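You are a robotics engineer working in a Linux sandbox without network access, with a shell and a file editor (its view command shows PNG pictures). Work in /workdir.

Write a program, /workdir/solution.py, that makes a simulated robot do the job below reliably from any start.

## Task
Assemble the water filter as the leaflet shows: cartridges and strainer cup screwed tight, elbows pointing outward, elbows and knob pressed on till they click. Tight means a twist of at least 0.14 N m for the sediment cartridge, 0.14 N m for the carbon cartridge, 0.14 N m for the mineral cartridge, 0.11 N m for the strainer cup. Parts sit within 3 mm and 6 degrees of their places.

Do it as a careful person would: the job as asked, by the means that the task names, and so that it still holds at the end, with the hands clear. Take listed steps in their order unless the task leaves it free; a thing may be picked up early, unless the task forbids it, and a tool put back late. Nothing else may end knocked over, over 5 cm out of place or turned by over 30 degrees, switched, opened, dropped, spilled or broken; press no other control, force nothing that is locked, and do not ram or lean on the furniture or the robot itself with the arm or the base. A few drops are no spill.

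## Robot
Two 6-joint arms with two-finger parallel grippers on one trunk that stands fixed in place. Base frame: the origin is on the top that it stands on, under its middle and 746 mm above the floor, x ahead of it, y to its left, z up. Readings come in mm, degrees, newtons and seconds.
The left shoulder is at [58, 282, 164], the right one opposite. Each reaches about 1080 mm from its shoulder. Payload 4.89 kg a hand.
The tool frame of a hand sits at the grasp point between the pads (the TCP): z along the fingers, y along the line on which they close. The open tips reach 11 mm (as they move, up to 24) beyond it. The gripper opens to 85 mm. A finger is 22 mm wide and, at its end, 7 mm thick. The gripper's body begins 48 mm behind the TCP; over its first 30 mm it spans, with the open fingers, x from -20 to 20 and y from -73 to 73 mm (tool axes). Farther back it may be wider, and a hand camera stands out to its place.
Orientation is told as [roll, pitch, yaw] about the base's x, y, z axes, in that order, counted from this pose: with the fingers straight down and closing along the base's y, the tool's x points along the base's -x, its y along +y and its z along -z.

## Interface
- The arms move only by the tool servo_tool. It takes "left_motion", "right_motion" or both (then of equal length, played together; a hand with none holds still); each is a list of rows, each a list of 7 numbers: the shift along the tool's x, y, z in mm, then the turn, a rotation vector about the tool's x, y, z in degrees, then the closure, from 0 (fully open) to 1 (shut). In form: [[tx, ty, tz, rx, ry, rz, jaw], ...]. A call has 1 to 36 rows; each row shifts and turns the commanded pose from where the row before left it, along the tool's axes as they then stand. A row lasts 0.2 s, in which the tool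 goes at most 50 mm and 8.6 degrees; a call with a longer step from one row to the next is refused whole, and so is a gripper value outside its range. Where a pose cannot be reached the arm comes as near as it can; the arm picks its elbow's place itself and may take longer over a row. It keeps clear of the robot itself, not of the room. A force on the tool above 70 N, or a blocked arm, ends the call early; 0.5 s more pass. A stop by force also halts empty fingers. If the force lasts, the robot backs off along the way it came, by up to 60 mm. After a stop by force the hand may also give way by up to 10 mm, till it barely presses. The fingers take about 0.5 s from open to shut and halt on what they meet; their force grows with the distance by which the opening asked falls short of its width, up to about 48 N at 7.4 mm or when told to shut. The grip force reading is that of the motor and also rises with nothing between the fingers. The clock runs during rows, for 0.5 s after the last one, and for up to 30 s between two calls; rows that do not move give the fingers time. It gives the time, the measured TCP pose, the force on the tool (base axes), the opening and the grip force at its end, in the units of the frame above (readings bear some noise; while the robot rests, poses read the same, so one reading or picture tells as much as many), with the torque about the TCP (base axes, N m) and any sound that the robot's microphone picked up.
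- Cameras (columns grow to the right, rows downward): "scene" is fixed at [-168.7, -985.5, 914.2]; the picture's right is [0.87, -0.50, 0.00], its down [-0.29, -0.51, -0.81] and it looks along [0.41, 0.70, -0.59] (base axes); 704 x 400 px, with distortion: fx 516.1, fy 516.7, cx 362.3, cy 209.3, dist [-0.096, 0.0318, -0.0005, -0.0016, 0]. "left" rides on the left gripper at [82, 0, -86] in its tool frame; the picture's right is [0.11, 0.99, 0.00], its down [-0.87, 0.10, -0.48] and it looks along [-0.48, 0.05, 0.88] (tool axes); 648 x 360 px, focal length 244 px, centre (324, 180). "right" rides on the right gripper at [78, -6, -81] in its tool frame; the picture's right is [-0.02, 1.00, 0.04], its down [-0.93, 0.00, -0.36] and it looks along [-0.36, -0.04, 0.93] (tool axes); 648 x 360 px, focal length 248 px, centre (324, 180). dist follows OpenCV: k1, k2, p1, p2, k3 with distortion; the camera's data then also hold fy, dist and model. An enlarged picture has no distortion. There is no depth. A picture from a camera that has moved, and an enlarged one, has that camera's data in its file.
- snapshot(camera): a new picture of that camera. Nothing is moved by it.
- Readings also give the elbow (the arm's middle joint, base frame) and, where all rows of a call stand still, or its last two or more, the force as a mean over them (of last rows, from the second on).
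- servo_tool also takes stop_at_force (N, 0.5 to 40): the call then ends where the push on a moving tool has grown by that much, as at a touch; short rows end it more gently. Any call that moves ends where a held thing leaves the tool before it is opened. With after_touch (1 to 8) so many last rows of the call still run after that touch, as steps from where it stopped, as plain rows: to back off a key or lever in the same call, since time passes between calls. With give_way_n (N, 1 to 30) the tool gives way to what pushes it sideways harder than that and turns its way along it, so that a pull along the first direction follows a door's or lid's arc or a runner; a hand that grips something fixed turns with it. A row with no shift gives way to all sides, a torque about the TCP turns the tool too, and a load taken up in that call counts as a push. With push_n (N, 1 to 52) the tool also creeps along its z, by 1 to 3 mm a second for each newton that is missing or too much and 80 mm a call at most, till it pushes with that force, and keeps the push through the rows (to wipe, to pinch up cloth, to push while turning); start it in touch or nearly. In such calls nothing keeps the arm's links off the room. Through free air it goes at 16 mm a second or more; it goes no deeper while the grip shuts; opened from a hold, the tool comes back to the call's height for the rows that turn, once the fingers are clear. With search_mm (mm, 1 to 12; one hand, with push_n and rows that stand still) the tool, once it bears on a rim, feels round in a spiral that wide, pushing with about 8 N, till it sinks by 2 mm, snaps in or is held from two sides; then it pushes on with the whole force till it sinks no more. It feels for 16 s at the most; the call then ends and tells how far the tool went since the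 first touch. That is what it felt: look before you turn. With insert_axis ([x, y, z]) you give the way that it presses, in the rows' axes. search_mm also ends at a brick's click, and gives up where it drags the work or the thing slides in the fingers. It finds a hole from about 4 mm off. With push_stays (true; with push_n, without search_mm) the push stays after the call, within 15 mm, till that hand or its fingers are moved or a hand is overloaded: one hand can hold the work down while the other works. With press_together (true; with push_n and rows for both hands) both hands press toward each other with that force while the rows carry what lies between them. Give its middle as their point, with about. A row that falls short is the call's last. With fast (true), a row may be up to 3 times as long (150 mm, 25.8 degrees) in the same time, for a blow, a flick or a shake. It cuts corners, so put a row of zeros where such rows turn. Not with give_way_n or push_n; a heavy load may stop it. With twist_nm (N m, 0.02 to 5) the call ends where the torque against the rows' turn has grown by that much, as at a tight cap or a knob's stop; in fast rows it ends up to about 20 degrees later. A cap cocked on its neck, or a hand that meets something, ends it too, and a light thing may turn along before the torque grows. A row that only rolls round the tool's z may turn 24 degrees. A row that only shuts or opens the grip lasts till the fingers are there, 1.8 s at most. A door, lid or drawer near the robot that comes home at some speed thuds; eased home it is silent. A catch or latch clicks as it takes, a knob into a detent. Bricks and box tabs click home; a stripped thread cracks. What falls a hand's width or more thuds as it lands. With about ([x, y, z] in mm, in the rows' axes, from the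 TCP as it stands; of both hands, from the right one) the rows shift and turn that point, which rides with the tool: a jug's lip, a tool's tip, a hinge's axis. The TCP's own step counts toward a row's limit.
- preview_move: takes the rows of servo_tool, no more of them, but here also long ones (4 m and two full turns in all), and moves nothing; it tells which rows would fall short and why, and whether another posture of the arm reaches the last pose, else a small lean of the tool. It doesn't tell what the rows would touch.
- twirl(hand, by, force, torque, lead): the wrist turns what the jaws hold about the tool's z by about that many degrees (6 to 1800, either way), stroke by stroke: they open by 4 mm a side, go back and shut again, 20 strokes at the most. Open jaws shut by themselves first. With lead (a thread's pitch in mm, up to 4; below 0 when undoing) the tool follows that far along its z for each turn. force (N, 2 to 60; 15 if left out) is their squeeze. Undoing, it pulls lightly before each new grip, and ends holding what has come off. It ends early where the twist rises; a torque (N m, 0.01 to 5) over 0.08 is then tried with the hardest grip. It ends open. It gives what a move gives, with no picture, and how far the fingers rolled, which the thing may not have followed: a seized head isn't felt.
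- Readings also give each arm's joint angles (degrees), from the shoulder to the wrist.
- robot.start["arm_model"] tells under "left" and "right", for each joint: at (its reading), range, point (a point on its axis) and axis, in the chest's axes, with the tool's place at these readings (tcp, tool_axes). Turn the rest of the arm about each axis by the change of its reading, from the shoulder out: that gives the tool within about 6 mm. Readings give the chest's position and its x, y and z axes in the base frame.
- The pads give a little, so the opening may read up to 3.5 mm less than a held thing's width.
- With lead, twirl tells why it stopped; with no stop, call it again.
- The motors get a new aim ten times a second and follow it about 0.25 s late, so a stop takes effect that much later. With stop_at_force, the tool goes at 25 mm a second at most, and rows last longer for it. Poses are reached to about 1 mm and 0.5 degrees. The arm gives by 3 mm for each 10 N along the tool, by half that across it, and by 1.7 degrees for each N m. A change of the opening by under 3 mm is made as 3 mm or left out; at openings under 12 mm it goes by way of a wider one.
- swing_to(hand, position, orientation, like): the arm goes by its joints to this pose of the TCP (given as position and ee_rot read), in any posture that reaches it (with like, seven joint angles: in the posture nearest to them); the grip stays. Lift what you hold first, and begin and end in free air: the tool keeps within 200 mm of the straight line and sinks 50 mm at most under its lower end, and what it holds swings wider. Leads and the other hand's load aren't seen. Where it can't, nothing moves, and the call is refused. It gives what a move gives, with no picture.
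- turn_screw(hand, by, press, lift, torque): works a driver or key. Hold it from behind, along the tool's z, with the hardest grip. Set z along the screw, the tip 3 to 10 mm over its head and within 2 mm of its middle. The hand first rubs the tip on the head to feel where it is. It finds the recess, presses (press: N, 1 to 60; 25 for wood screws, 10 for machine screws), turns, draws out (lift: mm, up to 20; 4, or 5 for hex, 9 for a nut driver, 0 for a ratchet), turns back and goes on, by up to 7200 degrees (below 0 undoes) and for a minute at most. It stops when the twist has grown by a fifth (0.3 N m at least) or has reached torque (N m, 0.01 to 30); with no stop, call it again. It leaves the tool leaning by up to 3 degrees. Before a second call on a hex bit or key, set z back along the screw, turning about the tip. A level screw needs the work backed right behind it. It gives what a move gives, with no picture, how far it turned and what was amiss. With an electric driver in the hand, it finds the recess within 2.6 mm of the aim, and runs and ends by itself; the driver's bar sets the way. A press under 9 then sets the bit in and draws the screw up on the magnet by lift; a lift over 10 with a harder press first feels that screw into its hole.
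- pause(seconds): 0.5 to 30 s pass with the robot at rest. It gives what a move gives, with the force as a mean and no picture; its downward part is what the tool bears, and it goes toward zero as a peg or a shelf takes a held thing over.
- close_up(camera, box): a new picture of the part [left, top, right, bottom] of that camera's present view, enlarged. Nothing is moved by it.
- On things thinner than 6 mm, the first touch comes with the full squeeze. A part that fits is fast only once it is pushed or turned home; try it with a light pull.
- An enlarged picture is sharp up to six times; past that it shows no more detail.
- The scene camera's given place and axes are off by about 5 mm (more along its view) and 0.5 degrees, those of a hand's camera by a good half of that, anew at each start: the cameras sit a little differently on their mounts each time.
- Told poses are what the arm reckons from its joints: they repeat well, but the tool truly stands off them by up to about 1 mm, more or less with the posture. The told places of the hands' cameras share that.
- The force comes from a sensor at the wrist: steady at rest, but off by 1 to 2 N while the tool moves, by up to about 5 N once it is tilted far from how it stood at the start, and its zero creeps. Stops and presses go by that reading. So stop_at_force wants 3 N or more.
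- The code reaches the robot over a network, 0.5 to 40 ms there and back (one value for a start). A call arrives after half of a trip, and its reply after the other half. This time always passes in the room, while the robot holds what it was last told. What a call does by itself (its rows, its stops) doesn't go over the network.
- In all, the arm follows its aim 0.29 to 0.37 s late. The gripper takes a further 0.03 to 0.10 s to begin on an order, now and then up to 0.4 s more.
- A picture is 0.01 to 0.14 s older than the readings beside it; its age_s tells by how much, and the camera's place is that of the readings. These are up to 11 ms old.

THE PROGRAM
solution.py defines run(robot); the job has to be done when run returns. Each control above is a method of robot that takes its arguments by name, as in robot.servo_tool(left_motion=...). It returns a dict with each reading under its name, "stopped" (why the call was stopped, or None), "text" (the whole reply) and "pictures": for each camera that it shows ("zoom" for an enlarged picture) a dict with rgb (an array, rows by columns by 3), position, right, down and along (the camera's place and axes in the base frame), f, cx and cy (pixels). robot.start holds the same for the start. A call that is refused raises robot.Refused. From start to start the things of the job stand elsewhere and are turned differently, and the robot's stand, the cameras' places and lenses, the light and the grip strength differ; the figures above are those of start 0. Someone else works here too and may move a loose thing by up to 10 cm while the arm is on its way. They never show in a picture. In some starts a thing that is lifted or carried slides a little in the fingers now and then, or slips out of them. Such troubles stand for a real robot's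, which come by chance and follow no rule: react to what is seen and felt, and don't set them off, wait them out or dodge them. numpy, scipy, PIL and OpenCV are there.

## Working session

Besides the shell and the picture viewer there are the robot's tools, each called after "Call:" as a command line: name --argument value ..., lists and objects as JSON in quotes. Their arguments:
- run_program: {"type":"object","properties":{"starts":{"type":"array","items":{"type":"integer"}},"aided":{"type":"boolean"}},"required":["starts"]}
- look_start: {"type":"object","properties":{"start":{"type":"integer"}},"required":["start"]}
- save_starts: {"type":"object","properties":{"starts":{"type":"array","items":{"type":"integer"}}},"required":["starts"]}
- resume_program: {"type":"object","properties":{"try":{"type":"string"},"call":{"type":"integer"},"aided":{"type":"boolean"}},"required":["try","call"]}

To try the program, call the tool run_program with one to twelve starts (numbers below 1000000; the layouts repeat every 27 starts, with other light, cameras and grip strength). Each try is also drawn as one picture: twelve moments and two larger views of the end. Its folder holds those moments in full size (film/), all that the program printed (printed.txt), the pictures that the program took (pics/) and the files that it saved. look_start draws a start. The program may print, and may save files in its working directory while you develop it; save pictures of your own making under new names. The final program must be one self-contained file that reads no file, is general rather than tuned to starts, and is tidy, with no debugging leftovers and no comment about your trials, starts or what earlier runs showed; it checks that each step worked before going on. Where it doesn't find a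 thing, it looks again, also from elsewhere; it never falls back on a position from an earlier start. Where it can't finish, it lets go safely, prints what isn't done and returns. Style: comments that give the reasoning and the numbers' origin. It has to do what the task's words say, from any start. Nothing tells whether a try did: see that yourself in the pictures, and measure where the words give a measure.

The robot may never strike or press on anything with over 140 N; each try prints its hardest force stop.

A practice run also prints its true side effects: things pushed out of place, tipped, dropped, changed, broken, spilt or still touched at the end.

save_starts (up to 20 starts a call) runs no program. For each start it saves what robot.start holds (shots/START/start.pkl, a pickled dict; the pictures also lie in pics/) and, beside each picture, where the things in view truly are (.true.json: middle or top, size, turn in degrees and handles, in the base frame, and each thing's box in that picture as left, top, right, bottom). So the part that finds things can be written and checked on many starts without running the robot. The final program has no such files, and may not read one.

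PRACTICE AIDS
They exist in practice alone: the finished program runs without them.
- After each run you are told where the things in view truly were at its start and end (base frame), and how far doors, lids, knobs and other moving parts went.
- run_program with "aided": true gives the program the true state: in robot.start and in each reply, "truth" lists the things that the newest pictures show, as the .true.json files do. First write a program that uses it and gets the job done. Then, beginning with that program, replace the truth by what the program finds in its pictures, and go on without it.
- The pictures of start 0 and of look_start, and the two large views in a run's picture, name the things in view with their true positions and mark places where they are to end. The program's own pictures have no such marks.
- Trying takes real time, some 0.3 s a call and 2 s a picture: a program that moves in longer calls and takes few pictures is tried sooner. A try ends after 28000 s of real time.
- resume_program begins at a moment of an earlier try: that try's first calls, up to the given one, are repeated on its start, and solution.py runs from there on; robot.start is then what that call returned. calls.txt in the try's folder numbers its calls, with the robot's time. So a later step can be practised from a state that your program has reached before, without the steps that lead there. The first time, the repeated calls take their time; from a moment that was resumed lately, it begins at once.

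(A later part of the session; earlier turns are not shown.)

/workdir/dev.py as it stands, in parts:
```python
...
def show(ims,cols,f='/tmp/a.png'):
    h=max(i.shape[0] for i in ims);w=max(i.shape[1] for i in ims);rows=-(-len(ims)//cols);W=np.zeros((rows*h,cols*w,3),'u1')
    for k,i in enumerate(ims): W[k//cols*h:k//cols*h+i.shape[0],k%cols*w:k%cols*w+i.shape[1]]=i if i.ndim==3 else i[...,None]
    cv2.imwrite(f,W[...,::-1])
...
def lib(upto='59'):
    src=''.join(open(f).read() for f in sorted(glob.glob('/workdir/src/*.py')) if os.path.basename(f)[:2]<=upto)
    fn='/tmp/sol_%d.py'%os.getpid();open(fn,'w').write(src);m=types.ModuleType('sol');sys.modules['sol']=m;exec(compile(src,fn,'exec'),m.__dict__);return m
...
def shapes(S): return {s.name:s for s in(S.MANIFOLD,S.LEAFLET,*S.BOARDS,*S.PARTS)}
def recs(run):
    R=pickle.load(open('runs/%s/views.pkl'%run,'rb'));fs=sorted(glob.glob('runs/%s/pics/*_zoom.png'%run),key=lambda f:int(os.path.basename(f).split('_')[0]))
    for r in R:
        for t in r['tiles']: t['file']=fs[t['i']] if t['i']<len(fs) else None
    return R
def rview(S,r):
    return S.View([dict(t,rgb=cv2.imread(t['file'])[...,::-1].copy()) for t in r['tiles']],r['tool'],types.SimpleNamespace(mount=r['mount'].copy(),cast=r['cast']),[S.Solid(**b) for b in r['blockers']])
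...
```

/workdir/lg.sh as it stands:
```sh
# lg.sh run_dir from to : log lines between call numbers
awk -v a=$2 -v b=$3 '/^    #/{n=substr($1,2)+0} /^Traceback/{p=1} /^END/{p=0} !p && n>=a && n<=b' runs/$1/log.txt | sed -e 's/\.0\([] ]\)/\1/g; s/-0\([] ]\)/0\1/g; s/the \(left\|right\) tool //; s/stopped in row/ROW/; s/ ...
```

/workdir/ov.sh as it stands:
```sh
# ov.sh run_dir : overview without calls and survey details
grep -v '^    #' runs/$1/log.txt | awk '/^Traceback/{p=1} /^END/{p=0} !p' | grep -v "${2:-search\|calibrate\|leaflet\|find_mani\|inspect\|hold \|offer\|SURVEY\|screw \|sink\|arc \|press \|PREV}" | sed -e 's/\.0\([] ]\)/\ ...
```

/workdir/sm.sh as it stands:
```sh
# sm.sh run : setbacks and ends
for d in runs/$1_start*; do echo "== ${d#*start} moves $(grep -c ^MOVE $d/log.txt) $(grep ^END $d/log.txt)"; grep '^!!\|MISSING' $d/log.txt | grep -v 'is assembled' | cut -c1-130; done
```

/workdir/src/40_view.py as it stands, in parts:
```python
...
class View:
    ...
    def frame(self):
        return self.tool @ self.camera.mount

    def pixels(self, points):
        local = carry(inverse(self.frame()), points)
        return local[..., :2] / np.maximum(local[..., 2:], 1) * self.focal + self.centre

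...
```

Call:
run_program --starts '[14,15,18,19,21,23,25,26]' --aided true

```text
start 14: the program ran to its end; ended at 1134 s after 676 calls; force stops 1, the hardest at 70 N; side effects: none; picture: runs/021_start14/film.png
truly, at the start (base frame, mm): filter manifold middle [337.0, 28.0, 20.0], turned 5.0 degrees; mesh strainer middle [383.0, -183.0, 20.0], turned 13.0 degrees; sediment cartridge middle [355.0, 293.0, 28.0], turned -11.0 degrees; carbon cartridge middle [477.0, 272.0, 19.0], turned 6.0 degrees; mineral cartridge middle [197.0, 141.0, 19.0], turned 78.0 degrees; strainer cup middle [340.0, -72.0, 11.0], turned 54.0 degrees; red elbow middle [477.0, -192.0, 5.0], turned 50.0 degrees; blue elbow middle [336.0, -191.0, 14.0], turned -84.0 degrees; flow knob middle [280.0, -223.0, 17.0], turned -44.0 degrees; water filter leaflet middle [610.0, 93.0, 127.0], turned -84.0 degrees; cartridge board middle [310.0, 265.0, 3.0], turned -88.0 degrees; fittings board middle [340.0, -188.0, 3.0], turned -85.0 degrees
truly, at the end (base frame, mm): filter manifold middle [337.0, 28.0, 20.0], turned 5.0 degrees; mesh strainer middle [305.0, -17.0, 45.0], turned 59.0 degrees; sediment cartridge middle [253.0, 50.0, 88.0], turned 31.0 degrees; carbon cartridge middle [335.0, 57.0, 88.0], turned -28.0 degrees; mineral cartridge middle [416.0, 64.0, 88.0], turned -110.0 degrees; strainer cup middle [304.0, -18.0, 51.0], turned -63.0 degrees; red elbow middle [232.0, -24.0, 52.0], turned 6.0 degrees; blue elbow middle [450.0, -5.0, 52.0], turned 4.0 degrees; flow knob middle [377.0, -11.0, 45.0], turned -30.0 degrees
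The filter is assembled.

start 15: the program ran to its end; ended at 1150 s after 694 calls; force stops 0; side effects: none; picture: runs/021_start15/film.png
truly, at the start (base frame, mm): filter manifold middle [316.0, -1.0, 22.0], turned 157.0 degrees; mesh strainer middle [377.0, -193.0, 22.0], turned -78.0 degrees; sediment cartridge middle [277.0, 209.0, 30.0], turned 134.0 degrees; carbon cartridge middle [381.0, 224.0, 30.0], turned 133.0 degrees; strainer cup middle [459.0, -186.0, 13.0], turned -76.0 degrees; red elbow middle [409.0, -267.0, 17.0], turned -33.0 degrees; blue elbow middle [459.0, -234.0, 7.0], turned -72.0 degrees; flow knob middle [250.0, -249.0, 19.0], turned -61.0 degrees; water filter leaflet middle [567.0, 34.0, 129.0], turned -84.0 degrees; fittings board middle [327.0, -236.0, 5.0], turned -85.0 degrees; cartridge board middle [273.0, 238.0, 5.0], turned -77.0 degrees
truly, at the end (base frame, mm): filter manifold middle [316.0, 0.0, 22.0], turned 157.0 degrees; mesh strainer middle [367.0, 25.0, 48.0], turned -51.0 degrees; sediment cartridge middle [381.0, -60.0, 92.0], turned -21.0 degrees; carbon cartridge middle [304.0, -27.0, 92.0], turned 18.0 degrees; mineral cartridge middle [228.0, 6.0, 92.0], turned 5.0 degrees; strainer cup middle [367.0, 25.0, 54.0], turned -28.0 degrees; red elbow middle [435.0, -4.0, 55.0], turned 158.0 degrees; blue elbow middle [230.0, 84.0, 55.0], turned 158.0 degrees; flow knob middle [298.0, 54.0, 48.0], turned -34.0 degrees
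The filter is assembled.

start 18: the program ran to its end; ended at 1283 s after 866 calls; force stops 0; side effects: none; picture: runs/021_start18/film.png
truly, at the start (base frame, mm): filter manifold middle [387.0, 41.0, 15.0], turned -90.0 degrees; mesh strainer middle [496.0, -112.0, 6.0], turned 12.0 degrees; sediment cartridge middle [341.0, 223.0, 19.0], turned -142.0 degrees; carbon cartridge middle [380.0, 329.0, 23.0], turned 27.0 degrees; mineral cartridge middle [228.0, 227.0, 23.0], turned 85.0 degrees; strainer cup middle [377.0, -242.0, 16.0], turned -35.0 degrees; red elbow middle [413.0, -195.0, 10.0], turned 160.0 degrees; blue elbow middle [497.0, -162.0, 1.0], turned 18.0 degrees; flow knob middle [263.0, -260.0, 12.0], turned 175.0 degrees; water filter leaflet middle [619.0, 82.0, 124.0], turned -84.0 degrees; fittings board middle [352.0, -193.0, -1.0], turned -91.0 degrees; cartridge board middle [284.0, 283.0, -1.0], turned -74.0 degrees
truly, at the end (base frame, mm): filter manifold middle [387.0, 41.0, 15.0], turned -89.0 degrees; mesh strainer middle [345.0, 76.0, 39.0], turned 13.0 degrees; sediment cartridge middle [413.0, 119.0, 80.0], turned 32.0 degrees; carbon cartridge middle [414.0, 42.0, 80.0], turned -170.0 degrees; mineral cartridge middle [415.0, -36.0, 80.0], turned 173.0 degrees; strainer cup middle [346.0, 76.0, 44.0], turned -8.0 degrees; red elbow middle [345.0, 145.0, 45.0], turned -90.0 degrees; blue elbow middle [347.0, -62.0, 45.0], turned -89.0 degrees; flow knob middle [347.0, 6.0, 39.0], turned -153.0 degrees
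The filter is assembled.

start 19: the program ran to its end; ended at 1282 s after 761 calls; force stops 0; side effects: none; picture: runs/021_start19/film.png
truly, at the start (base frame, mm): filter manifold middle [319.0, 153.0, 18.0], turned -88.0 degrees; mesh strainer middle [371.0, -53.0, 18.0], turned 10.0 degrees; sediment cartridge middle [231.0, 351.0, 25.0], turned 55.0 degrees; carbon cartridge middle [402.0, 312.0, 16.0], turned -86.0 degrees; mineral cartridge middle [395.0, 413.0, 24.0], turned -65.0 degrees; strainer cup middle [422.0, -125.0, 18.0], turned 1.0 degrees; red elbow middle [280.0, -30.0, 12.0], turned 92.0 degrees; blue elbow middle [418.0, -11.0, 6.0], turned 148.0 degrees; flow knob middle [264.0, -99.0, 15.0], turned -45.0 degrees; water filter leaflet middle [594.0, 204.0, 125.0], turned -88.0 degrees; cartridge board middle [267.0, 389.0, 1.0], turned -95.0 degrees; fittings board middle [321.0, -95.0, 1.0], turned -94.0 degrees
truly, at the end (base frame, mm): filter manifold middle [319.0, 153.0, 18.0], turned -88.0 degrees; mesh strainer middle [276.0, 188.0, 43.0], turned 42.0 degrees; sediment cartridge middle [343.0, 234.0, 85.0], turned -87.0 degrees; carbon cartridge middle [347.0, 155.0, 85.0], turned 93.0 degrees; mineral cartridge middle [350.0, 75.0, 85.0], turned 48.0 degrees; strainer cup middle [275.0, 188.0, 48.0], turned -95.0 degrees; red elbow middle [272.0, 259.0, 49.0], turned -89.0 degrees; blue elbow middle [281.0, 45.0, 49.0], turned -87.0 degrees; flow knob middle [278.0, 116.0, 43.0], turned -22.0 degrees
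The filter is assembled.

start 21: the program ran to its end; ended at 821 s after 578 calls; force stops 0; side effects: none; picture: runs/021_start21/film.png
truly, at the start (base frame, mm): filter manifold middle [271.0, 31.0, 19.0], turned 154.0 degrees; mesh strainer middle [179.0, -147.0, 19.0], turned 61.0 degrees; sediment cartridge middle [199.0, 221.0, 57.0], turned 19.0 degrees; carbon cartridge middle [375.0, 270.0, 26.0], turned 134.0 degrees; mineral cartridge middle [257.0, 254.0, 57.0], turned 85.0 degrees; strainer cup middle [335.0, -95.0, 10.0], turned -119.0 degrees; red elbow middle [337.0, -221.0, 13.0], turned 6.0 degrees; blue elbow middle [361.0, -130.0, 4.0], turned -117.0 degrees; flow knob middle [183.0, -234.0, 16.0], turned 35.0 degrees; water filter leaflet middle [541.0, 10.0, 127.0], turned -95.0 degrees; fittings board middle [251.0, -217.0, 2.0], turned -91.0 degrees; cartridge board middle [257.0, 254.0, 2.0], turned -77.0 degrees
truly, at the end (base frame, mm): filter manifold middle [271.0, 31.0, 19.0], turned 154.0 degrees; mesh strainer middle [321.0, 54.0, 43.0], turned 66.0 degrees; sediment cartridge middle [330.0, -27.0, 84.0], turned 32.0 degrees; carbon cartridge middle [259.0, 7.0, 84.0], turned 19.0 degrees; mineral cartridge middle [189.0, 40.0, 84.0], turned 59.0 degrees; strainer cup middle [335.0, -95.0, 10.0], turned -118.0 degrees; red elbow middle [337.0, -221.0, 13.0], turned 6.0 degrees; blue elbow middle [361.0, -130.0, 4.0], turned -117.0 degrees; flow knob middle [183.0, -234.0, 16.0], turned 35.0 degrees; fittings board middle [251.0, -217.0, 2.0], turned -91.0 degrees; water filter leaflet middle [541.0, 10.0, 127.0], turned -95.0 degrees

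start 23: the program ran to its end; ended at 1183 s after 711 calls; force stops 0; side effects: none; picture: runs/021_start23/film.png
truly, at the start (base frame, mm): filter manifold middle [289.0, 56.0, 16.0], turned 154.0 degrees; mesh strainer middle [444.0, -153.0, 8.0], turned 127.0 degrees; sediment cartridge middle [248.0, 277.0, 52.0], turned 76.0 degrees; carbon cartridge middle [413.0, 305.0, 15.0], turned 20.0 degrees; mineral cartridge middle [134.0, 250.0, 19.0], turned -109.0 degrees; strainer cup middle [271.0, -155.0, 16.0], turned 168.0 degrees; red elbow middle [211.0, -119.0, 4.0], turned 86.0 degrees; blue elbow middle [428.0, -243.0, 2.0], turned -120.0 degrees; flow knob middle [278.0, -191.0, 13.0], turned -135.0 degrees; water filter leaflet middle [571.0, 66.0, 125.0], turned -84.0 degrees; fittings board middle [309.0, -197.0, 1.0], turned -86.0 degrees
truly, at the end (base frame, mm): filter manifold middle [288.0, 58.0, 16.0], turned 154.0 degrees; mesh strainer middle [335.0, 79.0, 39.0], turned 162.0 degrees; sediment cartridge middle [343.0, 2.0, 78.0], turned 95.0 degrees; carbon cartridge middle [277.0, 35.0, 78.0], turned 46.0 degrees; mineral cartridge middle [210.0, 67.0, 78.0], turned 102.0 degrees; strainer cup middle [335.0, 78.0, 44.0], turned 54.0 degrees; red elbow middle [394.0, 49.0, 45.0], turned 154.0 degrees; blue elbow middle [216.0, 136.0, 45.0], turned 156.0 degrees; flow knob middle [275.0, 107.0, 39.0], turned -101.0 degrees
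The filter is assembled.

start 25: the program ran to its end; ended at 1609 s after 1224 calls; force stops 0; side effects: none; picture: runs/021_start25/film.png
truly, at the start (base frame, mm): filter manifold middle [340.0, 46.0, 23.0], turned 2.0 degrees; mesh strainer middle [382.0, -140.0, 23.0], turned 79.0 degrees; sediment cartridge middle [269.0, 160.0, 21.0], turned 64.0 degrees; carbon cartridge middle [476.0, 177.0, 21.0], turned 124.0 degrees; mineral cartridge middle [202.0, 249.0, 63.0], turned 141.0 degrees; strainer cup middle [219.0, -69.0, 14.0], turned -42.0 degrees; red elbow middle [459.0, -219.0, 7.0], turned -168.0 degrees; blue elbow middle [470.0, -151.0, 13.0], turned -146.0 degrees; flow knob middle [296.0, -198.0, 19.0], turned 21.0 degrees; water filter leaflet middle [608.0, -37.0, 129.0], turned -84.0 degrees; cartridge board middle [304.0, 285.0, 6.0], turned -77.0 degrees; fittings board middle [329.0, -193.0, 6.0], turned -83.0 degrees
truly, at the end (base frame, mm): filter manifold middle [340.0, 47.0, 23.0], turned 2.0 degrees; mesh strainer middle [305.0, 2.0, 48.0], turned 102.0 degrees; sediment cartridge middle [257.0, 72.0, 92.0], turned -45.0 degrees; carbon cartridge middle [339.0, 76.0, 92.0], turned 124.0 degrees; mineral cartridge middle [421.0, 79.0, 92.0], turned -114.0 degrees; strainer cup middle [305.0, 2.0, 54.0], turned 5.0 degrees; red elbow middle [232.0, -1.0, 55.0], turned 3.0 degrees; blue elbow middle [470.0, -151.0, 13.0], turned -146.0 degrees; flow knob middle [296.0, -198.0, 19.0], turned 21.0 degrees; cartridge board middle [304.0, 285.0, 6.0], turned -77.0 degrees; water filter leaflet middle [608.0, -37.0, 129.0], turned -84.0 degrees

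start 26: the program ran to its end; ended at 1412 s after 1068 calls; force stops 0; side effects: none; picture: runs/021_start26/film.png
truly, at the start (base frame, mm): filter manifold middle [327.0, 29.0, 20.0], turned 167.0 degrees; mesh strainer middle [449.0, -225.0, 11.0], turned -75.0 degrees; sediment cartridge middle [329.0, 235.0, 24.0], turned -24.0 degrees; carbon cartridge middle [417.0, 270.0, 25.0], turned 69.0 degrees; mineral cartridge middle [200.0, 241.0, 25.0], turned -14.0 degrees; strainer cup middle [422.0, -149.0, 21.0], turned -122.0 degrees; red elbow middle [350.0, -101.0, 14.0], turned -44.0 degrees; blue elbow middle [375.0, -211.0, 14.0], turned -145.0 degrees; flow knob middle [278.0, -187.0, 17.0], turned -11.0 degrees; water filter leaflet middle [595.0, 64.0, 127.0], turned -95.0 degrees; fittings board middle [320.0, -164.0, 3.0], turned -92.0 degrees
truly, at the end (base frame, mm): filter manifold middle [327.0, 29.0, 20.0], turned 167.0 degrees; mesh strainer middle [449.0, -225.0, 11.0], turned -75.0 degrees; sediment cartridge middle [399.0, -17.0, 88.0], turned -112.0 degrees; carbon cartridge middle [320.0, 2.0, 88.0], turned 161.0 degrees; mineral cartridge middle [312.0, 468.0, 19.0], turned 125.0 degrees; blue elbow middle [375.0, -211.0, 14.0], turned -145.0 degrees; cartridge board middle [279.0, 305.0, 3.0], turned -91.0 degrees
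```

```bash
cd /workdir && sh sm.sh 021
```

```text
== 14 moves 16 END 1134.0 real 1443 setbacks 0
== 15 moves 14 END 1149.9 real 1486 setbacks 0
== 18 moves 17 END 1283.3 real 1647 setbacks 2
!! 1119.9 #691 Setback: the flow knob sits 2.1 mm high and 0 degrees off.
!! 1200.3 #778 Setback: the flow knob sits 2.3 mm high and 0 degrees off.
== 19 moves 17 END 1281.6 real 1667 setbacks 1
!! 162.4 #137 Setback: stopped in row 6 (left hand): the held thing left the tool; the commanded pose is now the measured one.
== 21 moves 5 END 821.4 real 1388 setbacks 6
!! 513.0 #307 Setback: no hand gets at the strainer cup.
!! 563.8 #362 Setback: no hand gets at the strainer cup.
!! 628.1 #416 Setback: no hand gets at the strainer cup.
!! 692.5 #470 Setback: no hand gets at the strainer cup.
!! 757.2 #524 Setback: no hand gets at the strainer cup.
!! 821.4 #578 Setback: no hand gets at the strainer cup.
== 23 moves 15 END 1183.2 real 1511 setbacks 0
== 25 moves 15 END 1608.5 real 2060 setbacks 6
!! 994.5 #596 Setback: no hand gets at the blue elbow.
!! 1105.2 #725 Setback: no hand gets at the blue elbow.
!! 1185.7 #803 Setback: no hand gets at the blue elbow.
!! 1230.8 #857 Setback: no hand gets at the blue elbow.
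!! 1432.3 #1042 Setback: the blue elbow is not where it was thought to be.
!! 1608.5 #1224 Setback: the blue elbow is not where it was thought to be.
== 26 moves 11 END 1412.2 real 2026 setbacks 6
!! 388.1 #262 Setback: the carbon cartridge is not held as it should be.
!! 577.2 #416 Setback: stopped in row 13 (left hand): the held thing left the tool; the commanded pose is now the measured one.
!! 722.8 #522 Setback: stopped in row 8 (right hand): the held thing left the tool; the commanded pose is now the measured one.
!! 923.0 #693 Setback: stopped in row 8 (right hand): the held thing left the tool; the commanded pose is now the measured one.
!! 1239.4 #913 Setback: stopped in row 4 (left hand): the force on the tool changed by as much as was asked; the commanded pose no
!! 1412.2 #1068 Setback: stopped in row 20 (left hand): the held thing left the tool; the commanded pose is now the measured one.
```

```bash
cd /workdir && cat mktables.py; cat dev.py; cat vw.py; grep -v '^    #' runs/021_start21/log.txt | grep 'search\|calib\|MOVE\|!!' | cut -c1-130 | head -40
```

```text
from dev import *
for run in sys.argv[1:]:
    R=pickle.load(open('runs/%s/views.pkl'%run,'rb'));r=[r for r in R if r['tag']=='inspect'][0];pickle.dump(r['table'],open('tables/%d.pkl'%(int(run.split('start')[1])%27),'wb'))
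import pickle,glob,numpy as np,cv2,json
def load(d):
    D=pickle.load(open(d+'/meta.pkl','rb'));fs=sorted(glob.glob(d+'/pics/*_zoom.png'))
    assert len(fs)==len(D['meta']),(len(fs),len(D['meta']))
    for m,f in zip(D['meta'],fs): m['rgb']=cv2.imread(f)[...,::-1].copy()
    return D
def ortho(ms,xr,yr,z,mmpp):
    xs=np.arange(xr[1],xr[0],-mmpp);ys=np.arange(yr[1],yr[0],-mmpp);out=np.zeros((len(xs),len(ys),3),'u1')
    P=np.stack([*np.meshgrid(xs,ys,indexing='ij'),np.full(out.shape[:2],z)],-1)
    for p in ms:
        q=(P-p['position'])@np.c_[p['right'],p['down'],p['along']]
        u=(p['cx']+p['f']*q[...,0]/q[...,2]-.5).astype('f4');v=(p['cy']+p['f']*q[...,1]/q[...,2]-.5).astype('f4')
        ok=(u>=0)&(v>=0)&(u<=647)&(v<=359); out[ok]=cv2.remap(p['rgb'],u,v,cv2.INTER_LINEAR)[ok]
    return out
def show(ims,cols,f='/tmp/a.png'):
    h=max(i.shape[0] for i in ims);w=max(i.shape[1] for i in ims);rows=-(-len(ims)//cols);W=np.zeros((rows*h,cols*w,3),'u1')
    for k,i in enumerate(ims): W[k//cols*h:k//cols*h+i.shape[0],k%cols*w:k%cols*w+i.shape[1]]=i if i.ndim==3 else i[...,None]
    cv2.imwrite(f,W[...,::-1])
def mosaic(ms):
    f=min(m['f'] for m in ms)
    lo=np.min([-np.array([m['cx'],m['cy']])*f/m['f'] for m in ms],0);hi=np.max([(np.array(m['rgb'].shape[1::-1])-[m['cx'],m['cy']])*f/m['f'] for m in ms],0)
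    sz=tuple(np.round(hi-lo).astype(int));out=np.zeros((sz[1],sz[0],3),'u1')
    for m in ms:
        k=f/m['f'];o=(.5-np.array([m['cx'],m['cy']]))*k-lo-.5
        cv2.warpAffine(m['rgb'],np.array([[k,0,o[0]],[0,k,o[1]]]),sz,out,borderMode=cv2.BORDER_TRANSPARENT)
    return dict(ms[0],rgb=out,f=f,cx=-lo[0],cy=-lo[1])
def get(D,h,tag): return mosaic([m for m in D['meta'] if m['hand']==h and m['tag']==tag])
STARTS=[0,1,2,3,4,5,6,8,9,10,12,17]
import types,sys,time,os
def lib(upto='59'):
    src=''.join(open(f).read() for f in sorted(glob.glob('/workdir/src/*.py')) if os.path.basename(f)[:2]<=upto)
    fn='/tmp/sol_%d.py'%os.getpid();open(fn,'w').write(src);m=types.ModuleType('sol');sys.modules['sol']=m;exec(compile(src,fn,'exec'),m.__dict__);return m
def view(S,D,h,tag,mount):
    ms=[m for m in D['meta'] if m['hand']==h and m['tag']==tag];m=ms[0]
    bl=[S.block(m['tool'],lo,hi) for lo,hi,_ in S.gripper_boxes(m['w'],mount[:3,3])[:-1]]+[S.rod(*l) for l in S.arm_links(h,m['q'])[:4]+S.arm_links(S.OTHER[h],m['qo'])[:2]]
    return S.View(ms,m['tool'],types.SimpleNamespace(mount=mount,cast=D.get('cast',{}).get(h,np.ones(3,'f4'))),bl)
def draw(S,v,things,crop=None,size=320,reach=.4,dots=True):
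    im=v.rgb.copy();o=np.zeros(2);k=1
    if crop is not None:
        t=things[0];P=v.pixels(t.at(t.shape.edges[:,:3]));c=(P.min(0)+P.max(0))/2;r=(P.max(0)-P.min(0)).max()*crop;k=size/r;o=c-r/2
        im=cv2.warpAffine(im,np.c_[k*np.eye(2),-k*o],(size,size),flags=cv2.INTER_CUBIC)
    for t in things if dots else []:
        p,a,off,tr=v.match(t,reach,[])
        for q,w in zip((v.pixels(p)-o)*k,tr): cv2.circle(im,tuple(np.round(q*8).astype(int)),8,(0,255,0) if w>.4 else (255,0,255),-1,cv2.LINE_AA,3)
    return im
np.set_printoptions(precision=2,suppress=True,linewidth=200)
def calibrated(S,s):
    D=load('runs/011_start%d'%s);f='/tmp/cal%d.pkl'%s
    if not os.path.exists(f):
        t=D['truth']['filter manifold'];out={}
        for h in S.HANDS:
            M=D['mount'][h].copy();V=[view(S,D,h,'cal%d'%k,M) for k in range(7)]
            T=S.Thing(S.MANIFOLD,S.pose(S.rot(S.Z,t['yaw']),[*t['centre'][:2],t['foot_top_z'][0]]),t['size'][0]/264)
            F=S.fit(T,V,(5,5,5,0,0,3,.03),(5,5,4,4,3,3,2,2,1.5,1,1,.7,.5,.5),remount=True);out[h]=(M,F.frame,F.scale);out[h+'c']=S.colour_cast(F,V)
        pickle.dump(out,open(f,'wb'))
    out=pickle.load(open(f,'rb'));D['told']=D['mount'];D['mount']={h:out[h][0] for h in S.HANDS};D['cast']={h:out[h+'c'] for h in S.HANDS};D['man']=S.Thing(S.MANIFOLD,*out['left'][1:]);return D
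def shapes(S): return {s.name:s for s in(S.MANIFOLD,S.LEAFLET,*S.BOARDS,*S.PARTS)}
def recs(run):
    R=pickle.load(open('runs/%s/views.pkl'%run,'rb'));fs=sorted(glob.glob('runs/%s/pics/*_zoom.png'%run),key=lambda f:int(os.path.basename(f).split('_')[0]))
    for r in R:
        for t in r['tiles']: t['file']=fs[t['i']] if t['i']<len(fs) else None
    return R
def rview(S,r):
    return S.View([dict(t,rgb=cv2.imread(t['file'])[...,::-1].copy()) for t in r['tiles']],r['tool'],types.SimpleNamespace(mount=r['mount'].copy(),cast=r['cast']),[S.Solid(**b) for b in r['blockers']])
def rtable(S,r):
    T=S.Table();SH=shapes(S);T.surveyed=True;T.things={SH[k]:S.Thing(SH[k],*v) for k,v in r['table'].items()};T.mounted=[SH[k] for k in r['mounted']];return T
def moved(run):
    last={}
    for i,r in enumerate(recs(run)):
        for k,t in r['truth'].items():
            if k in last and np.linalg.norm(np.subtract(t['centre'],last[k][0]['centre']))>4 and k!=r['part']: print(run,k,'#%d-%d'%(last[k][1],r['n']),last[k][0]['centre'],last[k][0]['yaw'],'->',t['centre'],t['yaw'],t['tilt'])
            if k not in last or t is not last[k][0]: last[k]=t,r['n']
# vw.py run:call ... : last view at or before this call with its fit
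from dev import *
S=lib();SH=shapes(S);ims=[]
for a in sys.argv[1:]:
    run,n=a.split(':');R=recs(run);r=R[int(n[1:])] if n[0]=='v' else [r for r in R if r['n']<=int(n)][-1];v=rview(S,r);name,g,f,sc,q=r['fits'][-1]
    if r['tag']=='inspect_hold': f=r['tool']@f
    t=S.Thing(SH[name],f,sc);print(a,r['tag'],name,'q%.2f'%q)
    ims+=[draw(S,v,[t],1.5,256,dots=False),draw(S,v,[t],1.5,256)]
show(ims,4)
  calibrate mani [271.3 31.1 18.5] lean0.0 ERR[0.3 0.1 0.4] yaw0.5 s0.981/0.981 q v7
  calibrate mani [271.0 31.1 19.1] lean0.0 ERR[0.0 0.1 1.1] yaw0.2 s0.980/0.981 q v19
  search sedi [199.0 220.7 58.8] lean0.0 ERR[0.0 -0.3 1.8] 0.0 q0.30 v22
  search mine [257.2 254.5 58.8] lean0.0 ERR[0.2 0.5 1.8] 0.0 q0.33 v22
  search red  [342.6 -220.4 15.6] lean93.3 ERR[0.4 0.1 1.8] -0.7 q0.40 v22
  search blue [364.0 -125.5 6.2] lean93.6 ERR[0.6 -0.1 1.3] -0.4 q0.31 v22
  search flow [183.0 -233.5 17.6] lean0.0 ERR[-0.0 0.5 1.6] 0.0 q0.51 v22
  search stra [335.2 -94.7 11.4] lean90.8 ERR[0.2 0.3 1.4] -1.2 q0.30 v22
  search carb [375.0 270.2 26.1] lean90.2 ERR[0.0 0.2 0.1] 0.2 q0.27 v22
  search mesh [178.7 -146.8 20.6] lean0.0 ERR[-0.3 0.2 1.6] 0.0 q0.28 v22
  search cart [258.5 254.5 3.4] lean0.0 ERR[1.5 0.5 1.1] yaw-179.6 s0.980/0.333 q0.36 v22
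  search fitt [251.3 -216.4 3.4] lean0.0 ERR[0.3 0.6 1.1] yaw-0.9 s0.980/0.557 q0.40 v22
MOVE 100 #121 sediment cartridge left 0 mount slant 0>0 w48.0/60.0
MOVE 231 #168 carbon cartridge left 0 put [360.0 440.0 -4.9] lean 0 slant 30>60 w47.4/59.4
MOVE 271 #187 carbon cartridge left 0 mount slant 0>0 w48.0/60.0
MOVE 372 #233 mineral cartridge left 0 mount slant 0>0 w48.0/60.0
MOVE 468 #278 mesh strainer right 0 mount slant 0>0 w13.7/25.7
!! 513.0 #307 Setback: no hand gets at the strainer cup.
  search red  [342.4 -220.2 15.6] lean93.7 ERR[0.2 0.3 1.9] -0.3 q0.40 v51
  search blue [363.7 -125.3 5.7] lean94.1 ERR[0.3 0.0 1.0] 0.1 q0.32 v51
  search flow [182.6 -233.2 17.6] lean0.0 ERR[-0.4 0.8 1.6] 0.0 q0.51 v51
  search stra [335.2 -94.2 11.5] lean90.5 ERR[0.2 0.8 1.5] -1.5 q0.31 v51
  search cart [258.5 254.3 3.4] lean0.0 ERR[1.5 0.3 1.1] yaw-179.7 s0.980/0.333 q0.37 v51
  search fitt [251.1 -215.9 3.4] lean0.0 ERR[0.1 1.1 1.1] yaw-0.8 s0.980/0.557 q0.42 v51
!! 563.8 #362 Setback: no hand gets at the strainer cup.
  search red  [342.3 -220.4 15.6] lean92.9 ERR[0.1 0.1 1.9] -1.1 q0.39 v58
  search blue [363.6 -125.4 6.1] lean93.3 ERR[0.2 -0.0 1.2] -0.7 q0.36 v58
  search flow [182.5 -233.5 17.6] lean0.0 ERR[-0.5 0.5 1.6] 0.0 q0.51 v58
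  search stra [335.3 -94.5 11.3] lean92.0 ERR[0.3 0.5 1.3] -0.0 q0.34 v58
  search cart [258.2 254.3 3.4] lean0.0 ERR[1.2 0.3 1.1] yaw0.4 s0.980/0.333 q0.37 v58
  search fitt [251.1 -216.3 3.4] lean0.0 ERR[0.1 0.7 1.1] yaw-0.8 s0.980/0.557 q0.39 v58
!! 628.1 #416 Setback: no hand gets at the strainer cup.
  search red  [382.2 30.2 49.0] lean0.0 ERR[47.1 246.2 36.0] -94.0 q0.14 v65
  search red  [342.3 -220.5 15.9] lean93.0 ERR[0.1 0.0 2.1] -1.0 q0.39 v65
  search blue [363.5 -125.5 5.8] lean93.1 ERR[0.2 -0.2 1.0] -0.9 q0.33 v65
  search flow [182.8 -233.4 17.6] lean0.0 ERR[-0.2 0.6 1.6] 0.0 q0.51 v65
  search stra [335.4 -94.7 11.4] lean92.4 ERR[0.4 0.3 1.4] 0.4 q0.32 v65
  search cart [258.5 254.2 3.4] lean0.0 ERR[1.5 0.2 1.1] yaw0.3 s0.980/0.333 q0.33 v65
  search fitt [250.9 -216.4 3.4] lean0.0 ERR[-0.1 0.6 1.1] yaw-0.8 s0.980/0.557 q0.44 v65
!! 692.5 #470 Setback: no hand gets at the strainer cup.
```

```bash
cd /workdir && cat > top.py <<'EOF'
# top.py run:view:part[:halfwidth] ... : crop of a recorded view round a part
from dev import *
S=lib();SH=shapes(S);ims=[]
for a in sys.argv[1:]:
    run,n,p,*w=a.split(':');R=recs(run);r=R[int(n)];v=rview(S,r);c=np.array([t for k,t in r['truth'].items() if k.startswith(p)][0]['centre'],float);w=float(w[0]) if w else 110
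    P=v.pixels(c);rad=w*v.focal/((c-v.frame()[:3,3])@v.frame()[:3,2]);k=400/(2*rad)
    ims.append(cv2.warpAffine(v.rgb,np.c_[k*np.eye(2),-k*(P-rad)],(400,400),flags=cv2.INTER_CUBIC))
show(ims,min(3,len(ims)))
EOF
export OMP_NUM_THREADS=1 OPENBLAS_NUM_THREADS=1; grep -v '^    #' runs/021_start25/log.txt | grep 'search blue\|calib\|MOVE.*blue\|!!\|inspect blue' | cut -c1-130 | head -40; python top.py 021_start21:51:strainer 021_start25:22:blue
```

```text
  calibrate mani [340.4 46.4 22.3] lean0.0 ERR[0.4 0.4 0.2] yaw-0.0 s1.028/1.027 q v7
  calibrate mani [340.3 46.6 22.2] lean0.0 ERR[0.3 0.6 0.1] yaw-0.0 s1.027/1.027 q v19
  search blue [471.6 -149.4 8.5] lean91.1 ERR[-0.2 0.3 0.6] -0.9 q0.28 v28
!! 994.5 #596 Setback: no hand gets at the blue elbow.
  search blue [471.5 -149.3 8.5] lean91.2 ERR[-0.3 0.5 0.6] -0.8 q0.24 v92
!! 1105.2 #725 Setback: no hand gets at the blue elbow.
  search blue [471.6 -148.8 8.4] lean91.5 ERR[-0.1 0.9 0.6] -0.5 q0.28 v102
!! 1185.7 #803 Setback: no hand gets at the blue elbow.
  search blue [471.8 -149.2 8.4] lean91.5 ERR[-0.0 0.6 0.6] -0.5 q0.30 v109
!! 1230.8 #857 Setback: no hand gets at the blue elbow.
  search blue [12.3 48.1 25.6] lean122.4 ERR[-456.5 203.1 9.0] 30.4 q0.25 v116
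  search blue [413.7 294.6 24.3] lean159.9 ERR[-51.9 448.7 10.1] 67.9 q0.16 v131
MOVE 1404 #1035 blue elbow left 0 put [413.4 478.3 9.6] lean 94 slant 17>56 w23.0/35.0
!! 1432.3 #1042 Setback: the blue elbow is not where it was thought to be.
  search blue [416.7 277.5 18.7] lean94.4 ERR[-48.4 431.0 4.9] 2.4 q0.19 v154
MOVE 1577 #1217 blue elbow left 0 put [429.2 442.8 9.6] lean 94 slant 4>4 w33.3/45.3
!! 1608.5 #1224 Setback: the blue elbow is not where it was thought to be.
```

View /tmp/a.png

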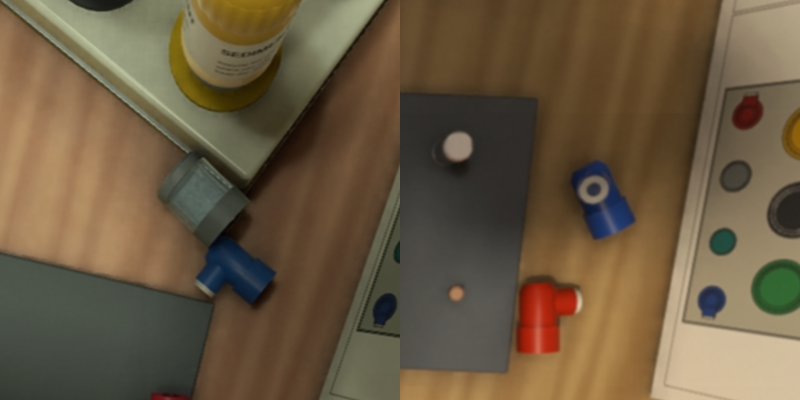

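```bash
cd /workdir && sh ov.sh 021_start26 'search\|calibrate\|leaflet\|find_mani\|offer\|SURVEY\|screw \|sink\|arc \|press \|PREV\|inspect mani'; echo; grep -n 'above 70\|overload\|70 N' runs/021_start14/log.txt | cut -c1-250; echo; grep 'seat flow\|seat .* ' runs/021_start18/log.txt
```

```text
MOVE 167 #165 sediment left 0 put [340 460 -5.3] lean 0 slant 20>67
  inspect sedi [329.1 236 24.5] lean81.4 ERR[0.1 1 0.5] 0.4 q0.43 v29
  hold sedi [339.3 459.4 79.8] lean0.5 ERR[0.3 0.4 0.8] 0.5 d[-0.3 0 -0.4][-1.1 -0.5 0.6] q0.41,0.41 v30
MOVE 215 #186 sediment left 0 mount 
  inspect sedi [339.5 460.3 50.5] lean0 ERR[-0.5 0.3 0.5] 0 q0.42 v31
  hold sedi [398.2 -18.1 132.6] lean0.4 ERR[0.2 -0.1 -0.4] 0.4 d[-0.4 0.2 0][0 0 0] q0.37,0.37 v32
  seat sedi [399.2 -17.2 88] lean0.2 ERR[-0.8 -0.2 0] 0.2 misfit[0.2 -0.1 0.2] q0.38 v35
MOVE 339 #238 carbon left 0 put [440 440 -5.3] lean 0 slant 30>67
  inspect carb [417.9 270.5 26] lean97.9 ERR[0.9 0.5 1] -0.1 q0.41 v36
!! 388.1 #262 Setback: the carbon is not held as it should be.
MOVE 502 #381 carbon left 0 put [440 440 -5.3] lean 0 slant 30>60
  inspect carb [429.3 257.8 19.6] lean89.8 ERR[2.3 1.8 1.6] -0.2 q0.33 v54
  hold carb [442.6 438 76.7] lean3.4 ERR[-0.4 0 -0.3] 0.4 d[0.7 -0.4 7.7][0 3.4 0.2] q0.19,0.48 v55
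MOVE 552 #402 carbon left 0 mount 
  inspect carb [440.1 440.2 50.5] lean0 ERR[-0.9 0.2 0.5] 0 q0.42 v56
!! 577.2 #416 Setback: stopped in row 13 (left hand): the held thing left the tool; the commanded pose is now the measured one.
MOVE 647 #486 carbon right 35 put [420 -360 -5.3] lean 0 slant 41>60
  inspect carb [487.6 173.1 19.4] lean89.6 ERR[0.6 1.1 0.4] -0.4 q0.30 v67
  hold carb [422 -358.1 77.9] lean0.4 ERR[0 -0.1 -0.1] 0.4 d[-0.1 -0.1 1.9][0.1 -0.3 0.4] q0.31,0.42 v68
MOVE 698 #508 carbon right 0 mount 
  inspect carb [420.7 -360.3 50.5] lean0 ERR[0.7 -0.3 0.5] 0 q0.41 v69
!! 722.8 #522 Setback: stopped in row 8 (right hand): the held thing left the tool; the commanded pose is now the measured one.
MOVE 893 #681 carbon right 0 mount 
  inspect carb [420.1 -360.2 50.5] lean0 ERR[0.1 0.8 0.5] 0 q0.40 v92
!! 923 #693 Setback: stopped in row 8 (right hand): the held thing left the tool; the commanded pose is now the measured one.
MOVE 1058 #834 carbon right 0 mount 
  inspect carb [413.1 -360.3 50.5] lean0 ERR[0.1 -0.3 0.5] 0 q0.40 v112
  hold carb [321.1 1.6 133.2] lean0.2 ERR[0.1 -0.4 0.2] 0.2 d[0 0.5 0.2][-0.2 0 0] q0.36,0.36 v113
  seat carb [320.4 1.6 87.6] lean0.1 ERR[0.4 -0.4 -0.4] 0.1 misfit[0.1 -0.5 0.1] q0.44 v116
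MOVE 1191 #886 mineral left 0 put [340 460 -5.3] lean 0 slant 52>45
  inspect mine [200.5 240.1 25.3] lean96.7 ERR[0.5 -0.9 0.3] -0.3 q0.41 v117
  hold mine [339.2 460.4 80.5] lean0.1 ERR[0.2 0.4 0.5] 0.1 d[0 0 1.1][0.2 -0.4 0.3] q0.43,0.44 v118
!! 1239.4 #913 Setback: stopped in row 4 (left hand): the force on the tool changed by as much as was asked; the commanded pose no
MOVE 1373 #1052 mineral left 0 put [340 460 -5.3] lean 0 slant 45>45
  inspect mine [155.7 200.9 19.8] lean89.9 ERR[0.7 -0.1 0.8] -0.1 q0.42 v138
!! 1412.2 #1068 Setback: stopped in row 20 (left hand): the held thing left the tool; the commanded pose is now the measured one.
END 1412.2 real 2026 setbacks 6

487:    #621 1068 l n3 [446.1 -6.9 95.4] [0.1 0.6 94.6] F[-0.3 -0.1 1.5] Mz-0.01 w0.0/47 : the force on the tool passed its limit at 70 N (the readings are from after the stop) heard: snap stops so far: 1, the hardest at 70 N
488:    #622 1070 l n6 [446.0 -7.3 125.6] [0.0 0.7 94.6] F[0.7 -0.6 -1.0] Mz-0.02 w0.0/41  stops so far: 1, the hardest at 70 N
489:    #623 1072 l n3 [451.0 -4.8 139.4] [0.0 0.7 94.6] F[0.2 -0.2 -1.1] Mz0.00 w0.0/41  stops so far: 1, the hardest at 70 N
490:    #624 1073 l n2 [451.1 -4.8 139.4] [0.0 0.7 94.6] F[0.3 -0.3 -0.7] Mz-0.01 w38.8/0  stops so far: 1, the hardest at 70 N
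494:    #631 1079 l n24 [199.1 434.6 469.6] [38.2 -0.1 0.0] F[1.0 0.4 -0.2] Mz0.15 w38.8/0  stops so far: 1, the hardest at 70 N
495:    #632 1081 r n2 [200.7 -435.0 469.6] [-38.2 0.1 -0.1] F[0.9 0.1 0.9] Mz-0.03 w42.8/0  stops so far: 1, the hardest at 70 N
496:    #634 1084 r n13 [279.9 -223.4 189.9] [-0.2 0.2 75.1] F[-0.8 -1.1 0.0] Mz0.03 w42.8/0  stops so far: 1, the hardest at 70 N
497:    #635 1088 r n12 stop=8.0 [279.2 -223.2 104.9] [-0.2 0.1 75.0] F[-0.2 -0.9 0.4] Mz0.03 w42.8/0  stops so far: 1, the hardest at 70 N
499:    #637 1090 r n3 [280.5 -224.1 95.2] [0.3 0.1 75.0] F[-0.3 -0.7 0.9] Mz0.04 w42.8/0  stops so far: 1, the hardest at 70 N
500:    #638 1094 r n16 stop=8.0 [280.4 -224.3 38.1] [-0.1 -0.3 75.0] F[0.2 -0.8 0.7] Mz0.01 w42.8/0  stops so far: 1, the hardest at 70 N
501:    #639 1095 r n2 [280.3 -224.3 38.2] [-0.1 -0.3 75.0] F[0.4 -0.8 0.1] Mz0.02 w30.4/56  stops so far: 1, the hardest at 70 N
502:    #640 1098 r n8 stop=8.0 [280.0 -224.3 69.1] [-0.1 -0.3 75.0] F[-0.2 -0.8 -0.7] Mz0.02 w30.4/57  stops so far: 1, the hardest at 70 N
503:    #642 1100 r n8 [377.5 -11.4 108.2] [-0.2 0.0 89.6] F[0.0 -1.6 -0.2] Mz0.02 w30.4/56  stops so far: 1, the hardest at 70 N
504:    #643 1101 r n2 stop=8.0 [377.4 -11.5 108.3] [-0.2 0.0 89.6] F[-0.1 -1.2 -0.3] Mz0.02 w30.4/56  stops so far: 1, the hardest at 70 N
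507:    #649 1103 r n3 [377.6 -11.2 105.3] [0.2 -0.6 90.1] F[0.0 -0.9 0.6] Mz0.02 w30.4/56  stops so far: 1, the hardest at 70 N
508:    #650 1105 r n7 stop=8.0 [377.6 -11.6 81.4] [-0.1 0.1 90.1] F[0.3 -0.9 0.4] Mz0.03 w30.4/56  stops so far: 1, the hardest at 70 N
509:    #651 1108 r n16 stop=4.0 [377.5 -11.7 68.3] [-0.1 0.1 90.1] F[0.1 -1.2 0.3] Mz0.04 w30.4/57 : F stops so far: 1, the hardest at 70 N
512:    #652 1109 r n2 [377.5 -11.6 68.3] [-0.1 0.1 90.1] F[-0.1 -1.3 0.1] Mz0.05 w36.9/0  stops so far: 1, the hardest at 70 N
513:    #653 1111 r n8 [377.0 -11.6 132.8] [-0.1 0.1 90.1] F[0.1 -1.0 -0.4] Mz0.01 w36.9/0  stops so far: 1, the hardest at 70 N
516:    #659 1113 r n2 [377.0 -11.6 132.7] [-0.1 0.1 90.1] F[0.1 -0.9 -0.8] Mz0.02 w0.0/46  stops so far: 1, the hardest at 70 N
517:    #660 1116 r n11 stop=8.0 [377.4 -11.3 90.3] [-0.1 0.1 90.1] F[0.5 -0.7 0.1] Mz0.03 w0.0/46  stops so far: 1, the hardest at 70 N
518:    #661 1118 r n8 stop=4.0 [377.3 -11.5 83.7] [-0.1 0.1 90.1] F[0.0 -1.3 0.7] Mz0.02 w0.0/46 : F stops so far: 1, the hardest at 70 N
519:    #662 1119 r n3 [377.4 -11.4 83.6] [-0.1 0.1 90.1] F[-1.1 -1.7 5.4] Mz0.02 w0.0/47  stops so far: 1, the hardest at 70 N
520:    #663 1120 r n3 [377.6 -11.2 83.5] [-0.1 0.1 90.1] F[-2.6 -3.0 12.9] Mz0.03 w0.0/47  stops so far: 1, the hardest at 70 N
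521:    #664 1122 r n3 [377.7 -11.2 83.3] [-0.1 0.1 90.1] F[-3.5 -4.3 17.9] Mz0.02 w0.0/46  stops so far: 1, the hardest at 70 N
522:    #665 1123 r n3 [377.5 -11.6 82.3] [-0.1 0.2 90.1] F[-5.6 -5.2 23.7] Mz0.06 w0.0/47  heard: snap stops so far: 1, the hardest at 70 N
523:    #666 1124 r n6 [377.5 -11.5 103.3] [-0.1 0.1 90.1] F[0.2 -1.0 -0.6] Mz0.00 w0.0/46  stops so far: 1, the hardest at 70 N
524:    #667 1126 r n4 [377.1 -11.6 132.9] [-0.1 0.1 90.1] F[0.0 -0.9 -0.5] Mz0.00 w0.0/46  stops so far: 1, the hardest at 70 N
525:    #668 1127 r n2 [377.1 -11.7 132.9] [-0.1 0.1 90.1] F[-0.3 -1.2 -0.5] Mz0.00 w36.9/0  stops so far: 1, the hardest at 70 N
528:    #674 1130 r n6 [376.8 -11.9 200.5] [-0.1 0.1 90.1] F[0.0 -1.1 -0.4] Mz0.01 w36.9/0  stops so far: 1, the hardest at 70 N
529:    #676 1134 r n19 [198.3 -434.1 469.0] [-37.8 0.0 0.2] F[1.1 -0.6 1.8] Mz-0.05 w36.9/0  stops so far: 1, the hardest at 70 N

  seat sedi [413.5 118.8 80.0] lean0.2 ERR[-0.5 -0.2 -0.0] 0.2 misfit[0.1 0.3 0.2] q0.43 v35
  seat carb [414.0 41.7 79.8] lean0.2 ERR[0.0 -0.3 -0.2] 0.2 misfit[0.1 0.1 0.2] q0.47 v43
  seat mine [414.5 -35.6 80.0] lean0.3 ERR[-0.5 0.4 0.0] 0.3 misfit[0.1 0.4 0.3] q0.42 v50
  seat mesh [346.3 77.0 38.3] lean0.4 ERR[0.3 1.0 -0.7] 0.4 misfit[0.1 -0.8 0.4] q0.38 v55
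  seat mesh [346.2 77.0 38.2] lean0.5 ERR[0.2 1.0 -0.8] 0.5 misfit[0.1 -0.9 0.5] q0.36 v60
  seat stra [345.6 76.6 44.3] lean0.4 ERR[-0.4 0.6 0.3] 0.4 misfit[0.2 0.4 0.4] q0.29 v64
  seat red  [344.5 139.9 45.2] lean1.0 ERR[-1.6 1.2 -0.8] 1.0 misfit[0.2 1.2 1.0] q0.38 v71
  seat red  [344.4 140.3 44.3] lean0.8 ERR[-0.7 0.5 -0.6] 0.8 misfit[0.3 0.4 0.9] q0.38 v73
  seat blue [346.9 -56.4 45.8] lean0.6 ERR[0.0 0.4 -0.3] 0.6 misfit[0.2 1.9 1.2] q0.29 v80
  seat blue [346.8 -56.5 45.2] lean0.8 ERR[0.1 0.3 0.2] 0.8 misfit[0.3 1.3 1.9] q0.30 v82
  seat flow [346.3 6.2 41.9] lean1.2 ERR[-0.7 0.2 0.9] 1.2 misfit[0.1 3.8 1.2] q0.33 v87
  seat flow [346.0 6.5 40.2] lean1.4 ERR[-1.0 0.5 1.2] 1.4 misfit[0.2 2.1 1.4] q0.33 v89
  seat flow [346.4 6.1 40.3] lean0.7 ERR[-0.6 0.1 1.3] 0.7 misfit[0.1 2.2 0.7] q0.32 v99
  seat flow [346.3 6.1 40.4] lean0.7 ERR[-0.7 0.1 1.4] 0.7 misfit[0.1 2.3 0.7] q0.33 v101
  seat flow [346.3 7.4 39.7] lean0.5 ERR[-0.7 1.4 0.7] 0.5 misfit[0.1 1.6 0.5] q0.26 v111
  seat flow [346.1 7.3 39.8] lean0.7 ERR[-0.9 1.3 0.8] 0.7 misfit[0.2 1.7 0.7] q0.27 v113
```

```bash
cd /workdir && sh lg.sh 021_start14 609 621 130; echo; sh lg.sh 021_start18 672 688 120; python vw.py 021_start18:v89 021_start18:v82 021_start26:262 021_start14:630
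```

```text
#612 1055 l n2 [451.2 -4.8 139.6] [0 0.7 94.6] F[0.5 0.1 -1.1] Mz-0.01 w0.0/40 
#613 1058 l n10 stop=8 [445 -6.5 103] [0 0.7 94.6] F[0.9 0 -0.9] Mz0.00 w0.0/41 
#614 1060 l n8 stop=4 [445.1 -6.4 96.4] [0 0.6 94.6] F[0.4 -0.3 0.6] Mz0.00 w0.0/46 : F
#615 1061 l n3 [445.2 -6.5 96.4] [0 0.6 94.6] F[-0.3 0.1 4.6] Mz0.01 w0.0/46 
#616 1062 l n3 [445.3 -6.8 96.3] [0 0.6 94.6] F[-2 0.9 11.6] Mz0.01 w0.0/47 
#617 1064 l n3 [445.3 -7.1 96.2] [0 0.5 94.6] F[-3.4 2.5 16.4] Mz0.01 w0.0/47 
#618 1065 l n3 [445.4 -7.2 96.1] [-0.1 0.5 94.6] F[-4.6 3.5 23.6] Mz0.00 w0.0/47 
#619 1066 l n3 [445.2 -7.3 96] [-0.2 0.5 94.6] F[-3.4 3.5 28] Mz0.02 w0.0/47 
#620 1067 l n3 [445.7 -7.4 95.8] [-0.3 0.5 94.6] F[-4.2 3.9 34.3] Mz0.00 w0.0/48 
#621 1068 l n3 [446.1 -6.9 95.4] [0.1 0.6 94.6] F[-0.3 -0.1 1.5] Mz-0.01 w0.0/47 : the force on the tool passed its limit at 70 N 

#677 1106 l n2 [346.7 7.1 128.7] [-0.2 -0.3 1.4] F[0.2 -1.3 0.3] Mz0.02 w0.0/36 
#678 1108 l n11 stop=8 [345.3 5.6 84.7] [-0.2 -0.3 1.4] F[-0.2 -0.8 -0.1] Mz0.01 w0.0/36 
#679 1111 l n8 stop=4 [345.2 5.3 77] [-0.2 -0.3 1.4] F[-0.4 -0.6 1.3] Mz0.01 w0.0/37 : F
#680 1112 l n3 [345.3 5.1 76.9] [-0.2 -0.3 1.3] F[-0.9 0 5.8] Mz0.01 w0.0/40 
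#681 1113 l n3 [345.4 4.8 76.7] [-0.2 -0.3 1.4] F[-3.1 1 13.6] Mz0.02 w0.0/40 
#682 1114 l n3 [345.3 5 76.6] [-0.3 -0.3 1.3] F[-3.1 0.5 18.4] Mz0.02 w0.0/40 
#683 1115 l n3 [344.9 5 75.4] [-0.2 -0.2 1.3] F[-5 3.7 24.1] Mz0.00 w0.0/40  heard: snap
#684 1117 l n6 [344.9 5 96.2] [-0.2 -0.3 1.4] F[-0.4 -0.2 -1.1] Mz0.01 w0.0/36 
#685 1119 l n4 [346.2 6.9 129.1] [-0.2 -0.3 1.4] F[-0.9 -0.9 -0.6] Mz0.01 w0.0/37 
#686 1120 l n2 [346.2 6.8 129] [-0.2 -0.3 1.4] F[-1 -0.9 -0.6] Mz0.00 w34.8/0 
inspect mani [386.4 41.7 14.4] lean0 ERR[-0.6 0.7 -0.3] yaw-0.6 s0.967/0.966 q0.45 v88
seat flow [346 6.5 40.2] lean1.4 ERR[-1 0.5 1.2] 1.4 misfit[0.2 2.1 1.4] q0.33 v89
!! 1119.9 #691 Setback: the flow knob sits 2.1 mm high and 0 degrees off.
021_start18:v89 inspect_seat flow knob q0.33
021_start18:v82 inspect_seat blue elbow q0.30
021_start26:262 inspect_hold carbon cartridge q0.04
021_start14:630 inspect_seat blue elbow q0.36
```

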